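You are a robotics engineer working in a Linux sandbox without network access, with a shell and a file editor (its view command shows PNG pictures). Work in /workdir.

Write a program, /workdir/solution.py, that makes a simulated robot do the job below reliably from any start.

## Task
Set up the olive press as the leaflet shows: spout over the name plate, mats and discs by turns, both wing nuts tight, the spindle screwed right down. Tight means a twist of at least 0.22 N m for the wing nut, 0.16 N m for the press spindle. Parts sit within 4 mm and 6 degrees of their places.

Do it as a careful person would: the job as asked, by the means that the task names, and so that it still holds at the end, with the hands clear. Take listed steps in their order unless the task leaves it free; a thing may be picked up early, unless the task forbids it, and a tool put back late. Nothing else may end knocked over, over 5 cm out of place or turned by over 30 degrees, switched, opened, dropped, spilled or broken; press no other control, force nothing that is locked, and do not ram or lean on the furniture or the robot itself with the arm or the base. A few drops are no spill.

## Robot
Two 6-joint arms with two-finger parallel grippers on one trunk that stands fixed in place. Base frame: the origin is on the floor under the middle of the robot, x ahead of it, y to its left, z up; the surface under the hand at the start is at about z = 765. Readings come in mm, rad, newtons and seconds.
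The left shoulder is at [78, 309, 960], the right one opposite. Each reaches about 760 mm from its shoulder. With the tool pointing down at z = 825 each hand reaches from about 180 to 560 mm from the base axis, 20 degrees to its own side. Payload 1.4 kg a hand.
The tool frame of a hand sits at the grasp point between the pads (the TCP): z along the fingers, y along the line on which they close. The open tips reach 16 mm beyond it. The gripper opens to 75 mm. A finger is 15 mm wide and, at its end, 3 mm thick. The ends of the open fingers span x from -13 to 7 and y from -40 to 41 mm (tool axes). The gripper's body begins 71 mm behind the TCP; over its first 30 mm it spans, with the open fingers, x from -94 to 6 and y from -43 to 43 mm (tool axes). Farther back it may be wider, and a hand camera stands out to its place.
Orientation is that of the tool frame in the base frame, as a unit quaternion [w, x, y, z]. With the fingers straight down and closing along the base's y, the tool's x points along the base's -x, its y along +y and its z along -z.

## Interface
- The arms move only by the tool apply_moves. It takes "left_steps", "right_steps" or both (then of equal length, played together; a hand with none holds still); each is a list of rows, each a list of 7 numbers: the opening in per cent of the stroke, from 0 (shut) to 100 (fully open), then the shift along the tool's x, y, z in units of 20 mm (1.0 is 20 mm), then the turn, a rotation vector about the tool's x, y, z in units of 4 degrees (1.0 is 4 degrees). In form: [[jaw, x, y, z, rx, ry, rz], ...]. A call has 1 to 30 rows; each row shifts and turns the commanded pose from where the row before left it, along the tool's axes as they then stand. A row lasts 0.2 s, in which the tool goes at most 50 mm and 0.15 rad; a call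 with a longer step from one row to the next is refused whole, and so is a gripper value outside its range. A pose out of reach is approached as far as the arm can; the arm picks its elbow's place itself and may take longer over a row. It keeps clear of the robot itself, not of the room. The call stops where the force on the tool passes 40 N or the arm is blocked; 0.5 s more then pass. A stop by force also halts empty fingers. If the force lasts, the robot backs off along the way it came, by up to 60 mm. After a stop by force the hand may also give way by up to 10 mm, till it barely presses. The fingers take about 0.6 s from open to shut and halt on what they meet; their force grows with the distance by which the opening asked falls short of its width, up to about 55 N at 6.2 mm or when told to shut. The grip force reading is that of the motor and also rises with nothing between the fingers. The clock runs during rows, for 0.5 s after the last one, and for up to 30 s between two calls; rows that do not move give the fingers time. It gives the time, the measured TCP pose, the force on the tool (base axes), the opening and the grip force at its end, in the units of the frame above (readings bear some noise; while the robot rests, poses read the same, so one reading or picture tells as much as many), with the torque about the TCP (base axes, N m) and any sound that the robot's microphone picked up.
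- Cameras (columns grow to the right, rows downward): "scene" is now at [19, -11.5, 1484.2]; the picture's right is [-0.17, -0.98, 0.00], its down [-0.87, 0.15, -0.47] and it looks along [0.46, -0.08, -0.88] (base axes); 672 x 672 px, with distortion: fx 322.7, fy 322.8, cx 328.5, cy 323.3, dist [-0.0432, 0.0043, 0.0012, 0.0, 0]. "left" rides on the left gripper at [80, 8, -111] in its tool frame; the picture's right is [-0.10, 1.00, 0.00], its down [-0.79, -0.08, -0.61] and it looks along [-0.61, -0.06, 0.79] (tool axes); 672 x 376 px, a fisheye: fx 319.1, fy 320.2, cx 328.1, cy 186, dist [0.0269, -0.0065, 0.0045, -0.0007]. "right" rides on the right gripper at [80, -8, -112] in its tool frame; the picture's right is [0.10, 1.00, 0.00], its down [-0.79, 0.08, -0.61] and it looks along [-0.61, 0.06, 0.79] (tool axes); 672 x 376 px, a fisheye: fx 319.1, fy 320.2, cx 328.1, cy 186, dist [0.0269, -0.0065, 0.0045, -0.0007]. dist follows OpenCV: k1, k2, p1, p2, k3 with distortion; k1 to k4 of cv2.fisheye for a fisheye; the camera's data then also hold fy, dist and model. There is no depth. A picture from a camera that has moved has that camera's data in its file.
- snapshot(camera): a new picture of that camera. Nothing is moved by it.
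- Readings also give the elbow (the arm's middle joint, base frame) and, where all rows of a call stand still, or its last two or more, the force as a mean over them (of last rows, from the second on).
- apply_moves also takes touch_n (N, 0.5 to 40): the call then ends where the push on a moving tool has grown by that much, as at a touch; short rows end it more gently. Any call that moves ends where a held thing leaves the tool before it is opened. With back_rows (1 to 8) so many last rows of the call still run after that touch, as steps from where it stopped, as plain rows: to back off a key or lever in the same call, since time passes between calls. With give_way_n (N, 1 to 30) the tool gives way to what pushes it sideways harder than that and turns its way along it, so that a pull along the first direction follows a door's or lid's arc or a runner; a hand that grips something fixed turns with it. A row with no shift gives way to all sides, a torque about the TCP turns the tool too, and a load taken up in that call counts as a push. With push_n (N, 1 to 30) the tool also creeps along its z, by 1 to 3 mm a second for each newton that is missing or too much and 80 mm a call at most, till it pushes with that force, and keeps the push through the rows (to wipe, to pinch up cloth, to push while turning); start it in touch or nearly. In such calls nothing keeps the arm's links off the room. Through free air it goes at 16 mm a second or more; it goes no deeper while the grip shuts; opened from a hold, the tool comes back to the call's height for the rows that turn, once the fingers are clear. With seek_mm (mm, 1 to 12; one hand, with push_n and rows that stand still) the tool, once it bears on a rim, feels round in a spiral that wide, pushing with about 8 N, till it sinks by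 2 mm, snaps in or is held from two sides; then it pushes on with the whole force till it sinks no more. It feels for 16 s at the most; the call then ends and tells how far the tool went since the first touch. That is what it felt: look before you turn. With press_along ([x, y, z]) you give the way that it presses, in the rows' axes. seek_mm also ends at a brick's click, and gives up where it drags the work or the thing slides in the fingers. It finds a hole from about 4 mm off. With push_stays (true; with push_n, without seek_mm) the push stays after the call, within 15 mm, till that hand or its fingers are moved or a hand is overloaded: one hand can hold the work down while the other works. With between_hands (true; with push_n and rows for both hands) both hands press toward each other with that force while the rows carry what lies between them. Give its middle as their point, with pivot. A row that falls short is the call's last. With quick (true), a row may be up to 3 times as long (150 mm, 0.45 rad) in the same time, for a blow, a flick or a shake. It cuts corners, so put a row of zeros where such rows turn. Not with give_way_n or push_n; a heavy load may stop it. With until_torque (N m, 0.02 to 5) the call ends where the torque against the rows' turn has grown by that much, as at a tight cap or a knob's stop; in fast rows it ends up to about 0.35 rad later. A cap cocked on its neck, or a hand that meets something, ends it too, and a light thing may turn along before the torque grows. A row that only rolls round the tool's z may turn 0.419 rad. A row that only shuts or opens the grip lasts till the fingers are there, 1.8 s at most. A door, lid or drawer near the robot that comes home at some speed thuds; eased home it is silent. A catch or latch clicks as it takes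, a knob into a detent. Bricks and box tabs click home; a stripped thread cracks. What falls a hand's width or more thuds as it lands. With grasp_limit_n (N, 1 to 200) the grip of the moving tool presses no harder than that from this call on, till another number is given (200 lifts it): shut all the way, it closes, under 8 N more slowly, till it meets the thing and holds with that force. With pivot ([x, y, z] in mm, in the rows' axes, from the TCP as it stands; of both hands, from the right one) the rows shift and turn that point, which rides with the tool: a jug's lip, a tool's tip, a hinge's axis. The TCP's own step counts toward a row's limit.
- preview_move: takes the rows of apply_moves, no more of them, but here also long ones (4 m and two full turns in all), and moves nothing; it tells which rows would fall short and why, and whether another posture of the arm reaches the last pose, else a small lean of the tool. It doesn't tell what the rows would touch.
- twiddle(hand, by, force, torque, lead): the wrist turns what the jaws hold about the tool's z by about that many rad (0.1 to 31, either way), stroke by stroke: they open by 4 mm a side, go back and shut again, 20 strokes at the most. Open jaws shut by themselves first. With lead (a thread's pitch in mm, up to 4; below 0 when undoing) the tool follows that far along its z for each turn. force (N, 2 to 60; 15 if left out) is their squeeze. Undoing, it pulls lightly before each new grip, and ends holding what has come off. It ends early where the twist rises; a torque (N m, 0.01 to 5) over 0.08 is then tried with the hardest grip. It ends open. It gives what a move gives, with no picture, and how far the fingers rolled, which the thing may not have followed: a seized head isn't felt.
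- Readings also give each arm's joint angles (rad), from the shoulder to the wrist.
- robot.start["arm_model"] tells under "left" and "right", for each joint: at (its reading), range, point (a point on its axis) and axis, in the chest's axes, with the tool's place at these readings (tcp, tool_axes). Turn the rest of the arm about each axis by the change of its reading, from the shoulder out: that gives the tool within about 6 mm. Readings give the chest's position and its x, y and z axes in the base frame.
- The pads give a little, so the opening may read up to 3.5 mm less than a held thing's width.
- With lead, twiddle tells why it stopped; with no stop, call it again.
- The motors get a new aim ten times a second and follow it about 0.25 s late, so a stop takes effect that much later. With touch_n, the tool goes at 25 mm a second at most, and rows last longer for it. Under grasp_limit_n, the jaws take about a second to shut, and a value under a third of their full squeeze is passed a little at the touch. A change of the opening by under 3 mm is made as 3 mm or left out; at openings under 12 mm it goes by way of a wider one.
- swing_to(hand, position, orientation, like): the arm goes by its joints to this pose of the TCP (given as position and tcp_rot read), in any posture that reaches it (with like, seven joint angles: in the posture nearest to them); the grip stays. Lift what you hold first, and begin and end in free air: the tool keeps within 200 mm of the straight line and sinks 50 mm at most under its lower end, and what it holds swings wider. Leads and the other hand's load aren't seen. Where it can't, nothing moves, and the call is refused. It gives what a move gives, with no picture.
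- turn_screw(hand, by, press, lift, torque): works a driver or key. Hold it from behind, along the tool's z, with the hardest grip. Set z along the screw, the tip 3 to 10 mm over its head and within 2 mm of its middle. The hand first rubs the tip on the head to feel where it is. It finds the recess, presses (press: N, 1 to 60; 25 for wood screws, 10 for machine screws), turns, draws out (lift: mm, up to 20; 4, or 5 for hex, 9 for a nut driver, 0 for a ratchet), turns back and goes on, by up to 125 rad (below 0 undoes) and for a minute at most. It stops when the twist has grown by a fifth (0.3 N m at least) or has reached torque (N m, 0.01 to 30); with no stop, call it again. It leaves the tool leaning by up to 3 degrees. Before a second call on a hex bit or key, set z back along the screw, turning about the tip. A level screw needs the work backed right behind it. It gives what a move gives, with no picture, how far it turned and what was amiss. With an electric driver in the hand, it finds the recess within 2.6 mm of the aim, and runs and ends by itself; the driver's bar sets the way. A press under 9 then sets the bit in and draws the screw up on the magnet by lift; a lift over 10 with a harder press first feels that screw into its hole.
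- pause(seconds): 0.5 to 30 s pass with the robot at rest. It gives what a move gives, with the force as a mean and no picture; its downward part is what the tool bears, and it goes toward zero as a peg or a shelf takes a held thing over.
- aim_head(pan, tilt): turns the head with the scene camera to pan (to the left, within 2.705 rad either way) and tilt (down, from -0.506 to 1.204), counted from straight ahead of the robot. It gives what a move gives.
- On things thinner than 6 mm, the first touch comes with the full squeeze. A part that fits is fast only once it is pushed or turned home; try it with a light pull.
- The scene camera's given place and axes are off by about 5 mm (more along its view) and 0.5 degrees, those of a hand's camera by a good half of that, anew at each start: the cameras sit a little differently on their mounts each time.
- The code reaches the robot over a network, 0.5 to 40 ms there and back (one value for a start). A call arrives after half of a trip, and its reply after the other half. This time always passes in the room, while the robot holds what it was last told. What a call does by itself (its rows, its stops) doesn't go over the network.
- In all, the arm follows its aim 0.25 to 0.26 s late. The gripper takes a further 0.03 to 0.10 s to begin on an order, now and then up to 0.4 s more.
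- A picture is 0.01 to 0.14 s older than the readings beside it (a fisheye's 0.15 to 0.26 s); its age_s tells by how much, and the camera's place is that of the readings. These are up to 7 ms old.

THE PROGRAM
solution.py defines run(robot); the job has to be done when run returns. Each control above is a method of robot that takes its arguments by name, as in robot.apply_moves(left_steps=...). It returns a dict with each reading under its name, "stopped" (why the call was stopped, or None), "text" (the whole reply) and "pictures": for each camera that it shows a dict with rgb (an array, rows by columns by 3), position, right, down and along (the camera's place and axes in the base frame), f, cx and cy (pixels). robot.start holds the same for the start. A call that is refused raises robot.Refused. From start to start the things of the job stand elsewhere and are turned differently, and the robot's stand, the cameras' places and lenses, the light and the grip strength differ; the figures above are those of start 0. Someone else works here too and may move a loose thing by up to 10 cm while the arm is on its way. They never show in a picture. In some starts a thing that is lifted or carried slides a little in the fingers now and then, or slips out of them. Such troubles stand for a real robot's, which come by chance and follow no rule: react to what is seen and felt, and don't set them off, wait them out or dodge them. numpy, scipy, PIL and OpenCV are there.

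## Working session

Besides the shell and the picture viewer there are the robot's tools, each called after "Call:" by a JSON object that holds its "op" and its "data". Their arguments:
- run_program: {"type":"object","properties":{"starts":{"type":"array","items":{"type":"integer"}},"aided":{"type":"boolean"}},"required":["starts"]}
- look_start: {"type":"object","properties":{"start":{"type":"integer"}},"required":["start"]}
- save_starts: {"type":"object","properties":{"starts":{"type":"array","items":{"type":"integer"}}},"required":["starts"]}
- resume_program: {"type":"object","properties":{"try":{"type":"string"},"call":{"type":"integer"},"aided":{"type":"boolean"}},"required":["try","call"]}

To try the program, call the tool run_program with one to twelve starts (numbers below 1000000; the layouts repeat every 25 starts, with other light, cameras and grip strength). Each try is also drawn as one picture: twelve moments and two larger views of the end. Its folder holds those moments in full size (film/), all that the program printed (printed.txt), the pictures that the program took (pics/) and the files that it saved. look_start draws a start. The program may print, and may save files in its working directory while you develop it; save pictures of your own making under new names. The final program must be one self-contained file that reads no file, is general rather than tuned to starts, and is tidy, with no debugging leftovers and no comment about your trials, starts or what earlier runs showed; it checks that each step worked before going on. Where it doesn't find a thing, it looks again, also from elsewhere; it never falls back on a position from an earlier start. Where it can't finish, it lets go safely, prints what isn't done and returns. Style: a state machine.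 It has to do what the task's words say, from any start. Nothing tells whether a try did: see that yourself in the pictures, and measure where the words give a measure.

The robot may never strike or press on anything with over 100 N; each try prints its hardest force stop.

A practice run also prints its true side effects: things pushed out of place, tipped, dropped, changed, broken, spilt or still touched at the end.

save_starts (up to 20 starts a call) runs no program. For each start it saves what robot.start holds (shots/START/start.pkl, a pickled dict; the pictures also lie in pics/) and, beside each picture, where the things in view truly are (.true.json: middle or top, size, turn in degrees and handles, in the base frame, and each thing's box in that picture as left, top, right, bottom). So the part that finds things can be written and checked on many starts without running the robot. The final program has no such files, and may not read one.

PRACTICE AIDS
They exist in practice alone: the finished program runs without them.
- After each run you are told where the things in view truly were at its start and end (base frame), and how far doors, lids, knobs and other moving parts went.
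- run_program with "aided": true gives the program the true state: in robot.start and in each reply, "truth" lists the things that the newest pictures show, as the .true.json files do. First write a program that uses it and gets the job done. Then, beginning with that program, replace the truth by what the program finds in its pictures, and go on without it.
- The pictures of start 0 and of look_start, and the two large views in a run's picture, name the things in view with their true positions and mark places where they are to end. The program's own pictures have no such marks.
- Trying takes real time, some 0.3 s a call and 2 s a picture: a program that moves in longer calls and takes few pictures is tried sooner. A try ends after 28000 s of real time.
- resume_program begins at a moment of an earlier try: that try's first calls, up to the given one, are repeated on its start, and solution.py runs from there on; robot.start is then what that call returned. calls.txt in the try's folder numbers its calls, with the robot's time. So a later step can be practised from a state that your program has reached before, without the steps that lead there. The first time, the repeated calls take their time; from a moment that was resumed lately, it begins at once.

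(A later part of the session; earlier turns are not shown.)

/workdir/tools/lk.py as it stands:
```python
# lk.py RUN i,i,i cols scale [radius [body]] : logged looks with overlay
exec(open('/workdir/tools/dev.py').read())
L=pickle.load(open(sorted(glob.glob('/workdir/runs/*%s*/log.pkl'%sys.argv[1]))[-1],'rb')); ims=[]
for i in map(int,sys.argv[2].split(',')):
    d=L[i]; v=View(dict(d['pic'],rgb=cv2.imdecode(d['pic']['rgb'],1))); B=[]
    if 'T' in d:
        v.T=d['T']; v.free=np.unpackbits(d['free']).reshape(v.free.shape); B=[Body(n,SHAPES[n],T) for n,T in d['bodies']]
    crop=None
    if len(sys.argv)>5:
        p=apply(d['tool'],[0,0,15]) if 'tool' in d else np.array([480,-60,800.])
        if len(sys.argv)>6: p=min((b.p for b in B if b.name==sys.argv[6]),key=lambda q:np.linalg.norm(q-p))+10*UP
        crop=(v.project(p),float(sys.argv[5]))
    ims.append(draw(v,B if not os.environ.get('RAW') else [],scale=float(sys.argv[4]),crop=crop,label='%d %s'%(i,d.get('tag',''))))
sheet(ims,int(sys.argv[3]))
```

```bash
cd /workdir && head -125 runs/020_start10/log.txt | cut -c1-170 | sed 's/  */ /g; s/\[ /[/g'; wc -l runs/020_start10/log.txt
```

```text
0 0s SURVEY pan 
 [1]r base 0.71/92 tray 0.74/88 tray 0.74/154 
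 [2]r base 0.62/125 tray 0.62/77 tray 0.75/137 
 [3]l base 0.71/80 tray 0.75/140 tray 0.57/104 
 [4]l base 0.59/118 tray 0.81/136 tray 0.48/92 
13 21s LOCATE pan 
 found pan [339.4 246.2 773.5] y66 t0.3
 found mat [414.6 124.9 784.4] y0 t1.4
 found mat [422.4 -241.5 783.7] y-0 t1.9
 found mat [527.7 217.7 783. ] y0 t0.7
 found spindle [528.1 -254.4 772.9] y101 t4.5
 found nut [413. -401.9 773. ] y53 t0.8
 found nut [409.6 -319.5 772.6] y159 t2.2
 found block [523.5 -362.5 772.5] y0 t0.2
 found beam [334.8 -333.6 780.8] y8 t0.8
 found disc [431.6 224.5 784.9] y-0 t1.2
 found pin [324.8 125.8 776.3] y-1 t3.3
 [5]l base 0.65/277 tray 0.79/109 tray 0.64/121 
15 71s LOCATE pan 
 found disc [515.5 117.8 784.2] y-0 t1.7
15 72s PICK pan left w58 o74 p30 h6
 [6]l pan 0.65/289 d[-0.5 0.4 -0.3 -0.4 -0. -1.1] [339.2 246.6 773.3] y65 t0.1 TRUE [336.0, 235.0] z773.0 y-24 t0
 closed 55.0 miss [0.3 0. -0. ]
 [7]l pan 0.61/236 d[-1.2 -0.8 0.5 0.1 0.1 6.9] [336.9 246.9 797.2] y72 t0.4 TRUE [336.0, 235.0] z796.0 y-17 t0
25 97s CARRY pan 
 [8]l pan 0.70/214 d[0.1 -0.6 0.5 -0.1 0.3 0.4] [506.5 -64.2 815.6] y-0 t0.5 TRUE [496.0, -61.0] z815.0 y-89 t1
27 106s FIT pan left w57 o65 p31 h-67
 [9]r pan 0.61/104 d[0.2 -0.2 -0.1 -0.1 -0.1 0.2] [506.7 -64.4 815.5] y0 t0.6 TRUE [496.0, -61.0] z815.0 y-89 t1
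 [10]l pan 0.69/215 d[-0.2 0.2 0.3 0.1 0.1 0. ] [506.6 -64.2 815.8] y0 t0.5 TRUE [496.0, -61.0] z815.0 y-89 t1
 [11]r pan 0.59/106 d[-0. -0. -0.2 -0.1 -0.1 0.2] [506.9 -63.5 808. ] y-0 t0.2 TRUE [496.0, -59.0] z806.0 y-89 t0
 [12]l pan 0.70/205 d[0.3 0.6 -0.8 0.1 -0.1 -0.7] [507.2 -62.9 807.2] y-1 t0.2 TRUE [496.0, -59.0] z806.0 y-89 t0
 lower True mouth [0. 0. 5.6] from [0.7 1.3 1.6] to [-0.8 -1.8 0.9]
41 142s INSPECT pan 
 [13]r pan 0.66/173 d[0.5 0.9 -0.6 -0.1 0.5 1.2] [506.9 -64.3 797.6] y1 t0.3 TRUE [496.0, -61.0] z797.0 y-88 t0
 [14]l pan 0.78/277 d[-0.2 -0.1 -0.1 0.1 0.1 0.5] [506.7 -64.4 797.5] y2 t0.3 TRUE [496.0, -61.0] z797.0 y-88 t0
43 144s PICK pin right w12 o28 p18 h5
 [15]r pin 0.51/47 d[0.3 0.4 0. -0.9 -0.6 0.1] [324.3 127.2 780.2] y3 t1.2 TRUE [327.0, 129.0] z773.0 y-94 t0
 closed 11.1 miss [-0.2 0.4 0.8]
 [16]r pin 0.53/45 d[-4.3 -0.8 -3.4 -0.5 2.9 0.1] [320.4 126.7 801.3] y3 t4.2 TRUE [327.0, 129.0] z797.0 y-94 t0
54 165s CARRY pin 
 [17]r pin 0.64/45 d[-0.3 0.1 2.5 0.6 2.1 -0.1] [505. -61.8 822.8] y-10 t2.3 TRUE [511.0, -59.0] z818.0 y-107 t4
56 170s FIT pin right w13 o29 p23 h-10
 [18]l pin 0.38/31 d[0.8 -0.1 -0.8 0.2 0.8 0.1] [505.8 -61.9 821.9] y-10 t3.2 TRUE [511.0, -59.0] z818.0 y-107 t4
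 [19]r pin 0.62/45 d[-0.3 -0. 0.2 0. 0.3 0.1] [505.5 -61.9 822.1] y-10 t3.5 TRUE [511.0, -59.0] z818.0 y-107 t4
 [20]l pin 0.35/30 d[0.3 0. -0.1 0.1 -0.1 -0.1] [508.1 -64.5 816.6] y-11 t0.2 TRUE [512.0, -62.0] z811.0 y-107 t7
 [21]r pin 0.63/45 d[-1.5 -0.4 0.4 0.1 1.7 0. ] [506.6 -64.9 817. ] y-11 t1.6 TRUE [512.0, -62.0] z811.0 y-107 t7
 lower False mouth [0.1 -0.1 10.3] from [-0.2 0.6 3.1] to [1.2 -0.5 14.2]
 [22]l pin 0.29/30 d[0. -0. -0. 0. 0. 0.] [506.8 -64.5 815.1] y-10 t0.4 TRUE [512.0, -61.0] z810.0 y-107 t9
 [23]r pin 0.64/46 d[0.9 0. 0.4 -0.2 -0.7 0.2] [507.6 -64.5 815.5] y-10 t0.5 TRUE [512.0, -61.0] z810.0 y-107 t9
 lower False mouth [0.2 -0.6 10.3] from [-0.2 0.4 4. ] to [1. -1.3 14. ]
 [24]l pin 0.31/29 d[0. -0. -0. 0. -0. 0.] [507.3 -63.7 815.5] y-10 t0.3 TRUE [512.0, -61.0] z810.0 y-107 t8
 [25]r pin 0.62/46 d[-0.7 -0.7 0.4 -0. 0.7 -0. ] [506.6 -64.4 815.9] y-10 t1.0 TRUE [512.0, -61.0] z810.0 y-107 t8
 lower False mouth [0.8 0.5 10.3] from [2. -1.9 4.1] to [2.1 1.7 14.8]
 [26]l pin 0.28/29 d[0. -0. -0. 0. -0. 0.] [507.9 -62. 815.9] y-10 t0.2 TRUE [512.0, -58.0] z810.0 y-107 t9
 [27]r pin 0.64/46 d[0.6 0.1 -0.7 -0.4 -0.9 0.1] [508.6 -61.8 815.2] y-10 t0.9 TRUE [512.0, -58.0] z810.0 y-107 t9
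 lower False mouth [-0.2 -0.2 10.3] from [1.3 -0.1 3.8] to [1.7 -1.1 13.9]
 [28]l pin 0.38/27 d[0.5 -0. -0.2 0.1 0.1 -0. ] [503.2 -64.5 809.6] y-10 t1.0 TRUE [508.0, -61.0] z805.0 y-108 t7
 [29]r pin 0.57/45 d[0.7 0. 1.3 -0. -0.4 0. ] [504. -64.5 811. ] y-10 t0.6 TRUE [508.0, -61.0] z805.0 y-108 t7
 [30]l pin 0.41/29 d[0.5 0. -0.2 0.1 -0.1 -0. ] [509.7 -66.8 815.6] y-10 t0.0 TRUE [512.0, -62.0] z810.0 y-108 t7
 [31]r pin 0.61/45 d[-2.9 1.5 0.2 0.6 2.3 0.2] [506.8 -65.4 815.7] y-10 t2.4 TRUE [512.0, -62.0] z810.0 y-108 t7
 lower False mouth [0.3 0.9 10.3] from [1.5 -1.6 5. ] to [1.1 1.3 14.6]
 [32]l pin 0.31/29 d[0. -0. -0. 0. 0. 0.] [507.2 -63.6 815.2] y-10 t0.3 TRUE [511.0, -60.0] z810.0 y-108 t9
 [33]r pin 0.67/46 d[-0.2 0.2 0.6 0. 0.5 0.1] [506.9 -63.4 815.9] y-10 t0.7 TRUE [511.0, -60.0] z810.0 y-108 t9
 lower False mouth [0.2 -1.2 10.3] from [0.2 1.1 4.7] to [1. 0.1 15. ]
 [34]l pin 0.23/29 d[0. -0. -0. 0. -0. -0.] [506.8 -64.8 815.7] y-10 t0.2 TRUE [511.0, -61.0] z810.0 y-108 t10
 [35]r pin 0.64/45 d[-0.1 0.2 -0.3 0. -0.1 -0. ] [506.7 -64.6 815.3] y-10 t0.2 TRUE [511.0, -61.0] z810.0 y-108 t10
 lower False mouth [2. 0.3 10.3] from [-1.2 -0.3 4.9] to [1.4 0.1 14.2]
Setback with the pin: it does not go onto the pan.
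135 374s RECOVER pin 
135 374s CARRY pin 
 [36]r pin 0.58/46 d[-0.8 -0.6 1.5 0.5 1.8 0.2] [505.8 -65.9 822.6] y-30 t2.2 TRUE [511.0, -63.0] z815.0 y-128 t9
138 383s FIT pin right w13 o29 p29 h-31
 [37]l pin 0.31/28 d[0. -0. -0. -0. -0. -0.] [505.9 -65.9 822.6] y-30 t2.1 TRUE [511.0, -63.0] z815.0 y-128 t9
 [38]r pin 0.53/45 d[-1.3 0.6 -0. 0.9 1.4 -0.3] [504.6 -65.3 822.5] y-30 t3.8 TRUE [511.0, -63.0] z815.0 y-128 t9
 [39]l pin 0.28/27 d[0. -0.1 -0. -0. -0. -0. ] [507.8 -64.7 816.9] y-30 t0.3 TRUE [511.0, -60.0] z810.0 y-128 t12
 [40]r pin 0.60/46 d[-1.1 1.7 -0.2 0.2 0.3 0.3] [506.8 -63. 816.7] y-30 t0.6 TRUE [511.0, -60.0] z810.0 y-128 t12
 lower False mouth [0.7 0.1 10.4] from [0.9 0.4 5.4] to [2. 0.6 16. ]
 [41]l pin 0.27/28 d[0. -0. -0. -0. -0. -0.] [509.3 -64.4 817.4] y-30 t0.1 TRUE [514.0, -63.0] z810.0 y-128 t13
 [42]r pin 0.55/46 d[0.8 -1.3 -1.1 -0.4 -0.3 0.1] [510.1 -65.7 816.2] y-30 t0.6 TRUE [514.0, -63.0] z810.0 y-128 t13
 lower False mouth [0.7 -0.4 10.4] from [1.7 0.1 5. ] to [1.9 0.2 13.6]
 [43]l pin 0.33/29 d[0.4 -0.1 -0.5 0.3 0.5 0.1] [505.9 -65.5 814.5] y-30 t1.2 TRUE [510.0, -61.0] z810.0 y-128 t12
 [44]r pin 0.57/46 d[1.5 -0.1 0.4 -0.4 -1.3 -0.2] [507.5 -65.6 814.8] y-30 t0.5 TRUE [510.0, -61.0] z810.0 y-128 t12
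 lower False mouth [1.1 0.7 10.4] from [0.2 0.4 4.4] to [0.9 0.9 13.4]
 [45]l pin 0.35/29 d[0.3 -0. -0.2 0.1 0.1 -0. ] [509. -63.4 814.9] y-30 t0.3 TRUE [511.0, -60.0] z810.0 y-128 t11
 [46]r pin 0.58/45 d[-0.8 0. 0.1 0.3 0.7 0. ] [508.1 -63.4 815. ] y-30 t1.0 TRUE [511.0, -60.0] z810.0 y-128 t11
 lower False mouth [-0.2 0. 10.4] from [0.9 -0.1 3.6] to [-0. 0.8 13.1]
 [47]l pin 0.30/30 d[0. -0. -0. 0. 0. 0.] [505.6 -65.6 814.9] y-30 t0.7 TRUE [508.0, -61.0] z810.0 y-128 t12
 [48]r pin 0.50/46 d[0.1 0. -0.1 -0.3 -0.4 0. ] [505.8 -65.6 814.7] y-30 t0.6 TRUE [508.0, -61.0] z810.0 y-128 t12
 lower False mouth [1.5 -0.4 10.4] from [-1.1 0.6 3.2] to [0.9 0.7 13.4]
 [49]l pin 0.31/29 d[0. -0. -0. -0. 0. 0.] [510.6 -66. 814.9] y-30 t0.3 TRUE [513.0, -62.0] z810.0 y-129 t12
 [50]r pin 0.55/46 d[0.9 -0.5 -0.6 -0.4 -0.8 -0. ] [511.5 -66.4 814.4] y-30 t1.1 TRUE [513.0, -62.0] z810.0 y-129 t12
 [51]l pin 0.33/30 d[0. -0. -0. -0. -0. 0.] [511. -65.5 814.3] y-31 t0.4 TRUE [513.0, -61.0] z810.0 y-129 t11
 [52]r pin 0.61/46 d[-0. 0.2 0.4 0.3 0.4 -0. ] [511. -65.3 814.7] y-31 t0.1 TRUE [513.0, -61.0] z810.0 y-129 t11
 lower False mouth [0.1 -0.9 10.4] from [-0.8 2.1 2.5] to [0. 1. 13.8]
 [53]l pin 0.29/30 d[0. -0. -0. -0. -0. 0.] [503.8 -65.8 815. ] y-30 t0.9 TRUE [506.0, -62.0] z810.0 y-129 t11
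 [54]r pin 0.46/45 d[-0.8 0.1 0.9 0.4 0.9 0. ] [503. -65.7 815.9] y-30 t1.8 TRUE [506.0, -62.0] z810.0 y-129 t11
Setback with the pin: it does not go onto the pan.
210 550s RECOVER pin 
210 550s CARRY pin 
 [55]r pin 0.61/45 d[1.5 -2. -2. -1.2 -1.1 0.3] [507.3 -65.8 820. ] y-30 t1.7 TRUE [509.0, -61.0] z815.0 y-129 t12
213 557s FIT pin right w13 o29 p32 h-31
 [56]l pin 0.35/30 d[0.5 -0.1 -0.2 0.2 0.1 -0.1] [507.8 -65.9 819.7] y-30 t1.5 TRUE [509.0, -61.0] z815.0 y-129 t12
 [57]r pin 0.60/45 d[-0.1 -0. -0.2 0.2 0.2 -0. ] [507.7 -65.9 819.5] y-30 t1.2 TRUE [509.0, -61.0] z815.0 y-129 t12
 [58]l pin 0.37/31 d[0.4 -0.1 -0.3 0.2 0.2 0. ] [508.6 -63.3 817.7] y-30 t0.4 TRUE [509.0, -58.0] z815.0 y-129 t11
 [59]r pin 0.60/46 d[0. 0.8 -0.1 0.2 -0.2 0. ] [508.6 -62.5 817.6] y-30 t0.5 TRUE [509.0, -58.0] z815.0 y-129 t11
 lower True mouth [0.5 0.1 10.5] from [-0.8 0. 2.3] to [-1.7 0.7 3. ]
228 585s INSPECT pin 
 [60]l pin 0.75/44 d[0.8 0.4 -0.6 6.2 -5.3 -0. ] [508.1 -63.4 800.1] y-0 t8.0 TRUE [506.0, -57.0] z800.0 y-129 t12
 [61]r pin 0.21/49 d[-0. -0. 0.1 -0. -0. -0. ] [508.1 -63.4 800.2] y-0 t8.0 TRUE [506.0, -57.0] z800.0 y-129 t12 LOW pin 0.21/49
230 587s PICK mat right w59 o75 p19 h31
 [62]r mat 0.55/159 d[-0.8 0.1 0.3 1.5 -0.2 0.3] [421.1 -241.7 785. ] y31 t1.2 TRUE [426.0, -238.0] z785.0 y-91 t0
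 closed 58.9 miss [-0.1 1.2 -0.5]
 [63]r mat 0.48/151 d[1.1 0.5 -0.4 0.8 -0.5 -0.2] [421.8 -240.3 806.8] y31 t2.1 TRUE [426.0, -237.0] z807.0 y-91 t1
241 604s CARRY mat 
 [64]r mat 0.50/151 d[-0.4 0.8 0.7 -0.3 0. 0.4] [504.5 -63.7 881.6] y10 t0.7 TRUE [507.0, -59.0] z881.0 y-112 t2
243 610s FIT mat right w60 o68 p19 h8
 [65]l mat 0.38/36 d[-0.7 -0.2 0.5 -0.2 0.4 0.1] [503.9 -63.9 882.1] y10 t1.0 TRUE [507.0, -59.0] z881.0 y-112 t2
 [66]r mat 0.50/151 d[0.1 0. -0.1 0.1 -0.2 0. ] [504. -63.8 882. ] y10 t0.8 TRUE [507.0, -59.0] z881.0 y-112 t2
 [67]l mat 0.41/36 d[-0. 0. -0.1 -0.2 -0.1 0.1] [500.6 -71.6 877.3] y9 t0.2 TRUE [504.0, -68.0] z875.0 y-113 t2
 [68]r mat 0.50/150 d[-0.2 -0.4 -1.1 0. 0.4 -0.2] [500.4 -72. 876.2] y9 t0.6 TRUE [504.0, -68.0] z875.0 y-113 t2
 lower False mouth [-6.3 -6.3 58.3] from [0. -0.3 2. ] to [1.2 0.7 58. ]
 [69]l mat 0.34/35 d[-0.2 -0.1 0.6 0. 0.4 -0.1] [500.5 -70. 879.4] y10 t0.3 TRUE [505.0, -66.0] z880.0 y-113 t1
 [70]r mat 0.51/151 d[0.7 -0.4 0.6 0.1 -0.1 -0.1] [501.2 -70.4 880. ] y10 t0.1 TRUE [505.0, -66.0] z880.0 y-113 t1
 lower False mouth [-2.1 -4.8 58.8] from [0.8 -1.1 4.4] to [-0.5 -2.3 59.2]
 [71]l mat 0.42/34 d[-0.2 -0.1 0.2 -0.1 0.1 0. ] [504.4 -69. 877.1] y9 t0.4 TRUE [508.0, -65.0] z877.0 y-113 t1
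273 runs/020_start10/log.txt
```

```bash
cd /workdir && sed -i 's/+10\*UP$/+HEIGHT.get(sys.argv[6],20)\/2*UP/' tools/lk.py && python tools/lk.py 020 4,15,16,18,22,34,60,61 4 2 65 pin
```

```text
Traceback (most recent call last):
  File "/workdir/tools/lk.py", line 11, in <module>
    if len(sys.argv)>6: p=min((b.p for b in B if b.name==sys.argv[6]),key=lambda q:np.linalg.norm(q-p))+HEIGHT.get(sys.argv[6],20)/2*UP
                          ~~~^^^^^^^^^^^^^^^^^^^^^^^^^^^^^^^^^^^^^^^^^^^^^^^^^^^^^^^^^^^^^^^^^^^^^^^^^^
ValueError: min() iterable argument is empty
```

View /workdir/tmp/m.png

```text
The path /workdir/tmp/m.png does not exist. Please provide a valid path.
```

```bash
cd /workdir && python tools/lk.py 020 5,15,16,18,22,34,60,61 4 2 68 pin
```

```text
(no output)
```

View /workdir/tmp/m.png

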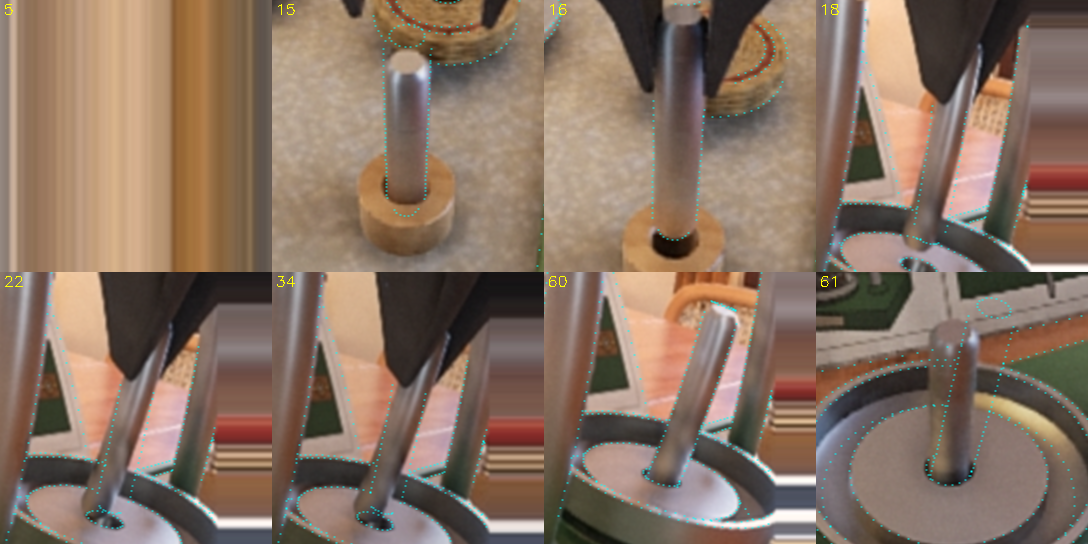

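```bash
cd /workdir && cat > tools/lg.sh <<'E'
#!/bin/bash
# lg.sh RUN from to [grep]
d=$(ls -d /workdir/runs/*$1* | tail -1); sed -n "${2:-1},${3:-9999}p" $d/log.txt | grep -E "${4:-.}" | sed 's/  */ /g; s/\[ /[/g; s/ \]/]/g; s/\([0-9]\)\.\([] ]\)/\1\2/g; s/-0\([] ]\)/0\1/g; s/\.0\([], ]\)/\1/g; s/,//g; s/TRUE/T/' | cut -c1-${W:-150}
E
chmod +x tools/lg.sh; tools/lg.sh 020 126 273 | awk 'NR<16 || /PICK disc/{f=1} NR==16{f=0} f{print; if(++n>52) exit}'
```

```text
 [72]r mat 0.51/151 d[0.5 -0.4 0 0.1 -0.2 -0.1] [504.8 -69.4 877.1] y9 t0.2 T [508 -65] z877 y-113 t1
 [73]l mat 0.36/35 d[-0.3 0 0 -0.2 0 0.1] [504.9 -64.3 875.9] y10 t0.4 T [508 -60] z875 y-113 t1
 [74]r mat 0.49/151 d[-0.3 0.2 -0.1 0.1 -0.2 0] [504.6 -64.1 875.7] y10 t0.2 T [508 -60] z875 y-113 t1
 lower False mouth [-2.5 -0.4 59.1] from [-0.8 -0.2 0] to [1.8 4.3 58.9]
 [75]l mat 0.38/36 d[-0.1 0 -0.1 -0.2 -0.1 0.1] [506.2 -64.2 882.6] y10 t0.4 T [509 -59] z882 y-113 t0
 [76]r mat 0.47/151 d[-0.3 0.7 -0.4 0.3 -0.1 0] [505.9 -63.5 882.2] y9 t0.6 T [509 -59] z882 y-113 t0
 [77]l mat 0.40/34 d[-0.2 -0.1 0.3 -0.1 0.2 0] [510.3 -63 874.8] y9 t0.8 T [515 -59] z875 y-113 t1
 [78]r mat 0.49/151 d[1.2 -0.5 0.7 0.1 -0.3 0] [511.5 -63.5 875.6] y9 t0.5 T [515 -59] z875 y-113 t1
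 lower False mouth [4 3.4 59] from [-1.5 1.7 0.8] to [5.8 5.6 59.7]
 [79]l mat 0.28/35 d[0 0 0 0 0 0] [510.9 -60.4 877.6] y9 t0.1 T [513 -55] z876 y-113 t1
 [80]r mat 0.49/151 d[-0.7 0.4 -1.2 -0.1 0.1 0.1] [510.2 -60 876.4] y9 t0.2 T [513 -55] z876 y-113 t1
 [81]l mat 0.41/35 d[-0.3 -0.1 0.2 -0.2 0.1 0.1] [513.9 -62.9 876.3] y9 t0.5 T [517 -58] z876 y-113 t1
 [82]r mat 0.47/150 d[0 0.5 -0.1 0.2 0 -0.1] [513.9 -62.4 876.2] y9 t0.4 T [517 -58] z876 y-113 t1
 lower False mouth [9.4 3.8 58.7] from [0 -0.3 2.1] to [8.1 3.2 57.6]
Setback with the mat: it does not go onto the pin.
445 1087s PICK disc left w59 o75 p36 h61
 [113]l disc 0.66/81 d[-0.2 -0.5 0 -0.4 0.1 0.2] [431.4 223.8 785] y61 t1 T [434 227] z785 y-94 t0
 closed 58.8 miss [0.4 -0.5 0.5]
 [114]l disc 0.72/66 d[-1 0.1 -0.7 -0.2 0.3 -0.1] [430.6 224.1 808.5] y61 t0.8 T [434 228] z808 y-94 t0
453 1103s CARRY disc 
 [115]l disc 0.67/66 d[-2.1 -0.8 1.2 0.1 0.7 -0.1] [504.8 -66.4 884.5] y-11 t0.7 T [510 -63] z884 y-166 t1
455 1112s FIT disc left w60 o75 p35 h-11
 [116]r disc 0.63/24 d[0.5 -0.2 -0.2 0 -0.1 0] [505.3 -66.6 884.3] y-11 t0.6 T [510 -63] z884 y-166 t1
 [117]l disc 0.67/66 d[-0.3 0.1 0.1 0 0 0] [505 -66.5 884.5] y-11 t0.6 T [510 -63] z884 y-166 t1
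 [118]r disc 0.63/22 d[0.5 -0.2 -0.1 0 -0.1 0] [503.3 -48.4 874.7] y-10 t0.2 T [508 -45] z875 y-165 t0
 [119]l disc 0.65/66 d[-0.4 -0.4 0.4 -0.2 -0.5 0] [502.9 -48.9 875.2] y-10 t0.4 T [508 -45] z875 y-165 t0
 lower False mouth [-4 15.2 40] from [1.6 0.9 6] to [1.1 10.1 43.5]
 [120]r disc 0.60/23 d[0.5 -0.1 -0.1 0 -0.1 0] [502.2 -50.1 873.3] y-10 t0.5 T [507 -45] z873 y-165 t0
 [121]l disc 0.72/66 d[0.3 1.4 -0.2 0 -0.4 0] [502.4 -48.7 873.2] y-10 t0.3 T [507 -45] z873 y-165 t0
 lower False mouth [-3.8 14.7 40] from [0.4 0.4 2.5] to [1.2 10.5 42.8]
 [122]r disc 0.58/23 d[0.3 0 0.1 0 0 0] [501.7 -48.7 872.3] y-10 t0.7 T [506 -45] z873 y-165 t0
 [123]l disc 0.71/66 d[-0.1 -0.3 0.7 -0.1 -0.6 0] [501.6 -49 873] y-10 t0.2 T [506 -45] z873 y-165 t0
 lower False mouth [-3.2 15.3 40.1] from [-1 0.1 3.8] to [0.5 11.5 43.8]
 [124]r disc 0.47/24 d[0.3 -0.3 -0.6 0.1 -0.3 0] [503.2 -49.7 874] y-10 t0.3 T [507 -46] z873 y-165 t0
 [125]l disc 0.70/67 d[-1.1 -0.2 -0.7 -0.1 -0.4 0] [502.1 -49.9 873.3] y-10 t0.4 T [507 -46] z873 y-165 t0
 lower False mouth [-4.5 14.5 40.1] from [-1.2 -2.1 4.2] to [-0.5 12.3 42.2]
 [126]r disc 0.57/23 d[0.3 -0.1 0.1 0 0 0] [502.3 -48.5 874.2] y-10 t0.4 T [507 -44] z874 y-165 t0
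 [127]l disc 0.72/67 d[0.3 0.6 0.3 -0.2 -0.8 0.1] [502.6 -48 874.4] y-10 t0.5 T [507 -44] z874 y-165 t0
 lower False mouth [-2.5 13.4 40.2] from [-0.8 -0.1 2.9] to [2 9.7 41.9]
 [128]r disc 0.60/22 d[0.3 -0.1 0 0 0 0] [504.5 -51 876.2] y-10 t0.3 T [509 -47] z876 y-165 t0
 [129]l disc 0.71/67 d[-0.1 0.1 0.2 -0.1 -0.6 0] [504.4 -51 876.5] y-10 t0.4 T [509 -47] z876 y-165 t0
 lower False mouth [-3 14.7 40.3] from [-0.1 -0.2 2.4] to [0.8 10.8 42.7]
 [130]r disc 0.61/23 d[0.3 -0.2 -0.4 0.1 -0.2 0] [504 -49.9 876.5] y-10 t0.2 T [508 -46] z876 y-165 t0
 [131]l disc 0.74/68 d[-0.4 -0.1 -0.1 -0.2 -0.4 0] [503.6 -50 876.4] y-10 t0.5 T [508 -46] z876 y-165 t0
 lower False mouth [-3.6 12.3 40.4] from [1.9 2.8 2.7] to [-1.9 11 41.6]
 [132]r disc 0.59/23 d[0 0 0 0 0 0] [503.8 -52.9 880] y-10 t0.1 T [508 -48] z879 y-165 t0
 [133]l disc 0.70/67 d[-0.3 0.6 -0.2 -0.2 -0.4 0.1] [503.5 -52.4 879.8] y-10 t0.5 T [508 -48] z879 y-165 t0
 lower False mouth [-4.3 14.1 40] from [2 1.5 2] to [-0.6 12.8 40.9]
Setback with the disc: it does not go onto the pin.
538 1345s RECOVER disc 
538 1345s CARRY disc 
 [134]l disc 0.72/67 d[-0.3 -0.5 1.4 -1.4 -0.1 0.4] [504.1 -65.8 882.9] y-60 t1.2 T [508 -63] z882 y146 t1
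541 1355s FIT disc left w60 o75 p31 h-60
```

```bash
cd /workdir && python tools/lk.py 020 65,66,112,115,116,118 3 2 90 pin; tools/lg.sh 020 195 273 | grep -B7 "PICK disc"
```

```text
(no output)
```

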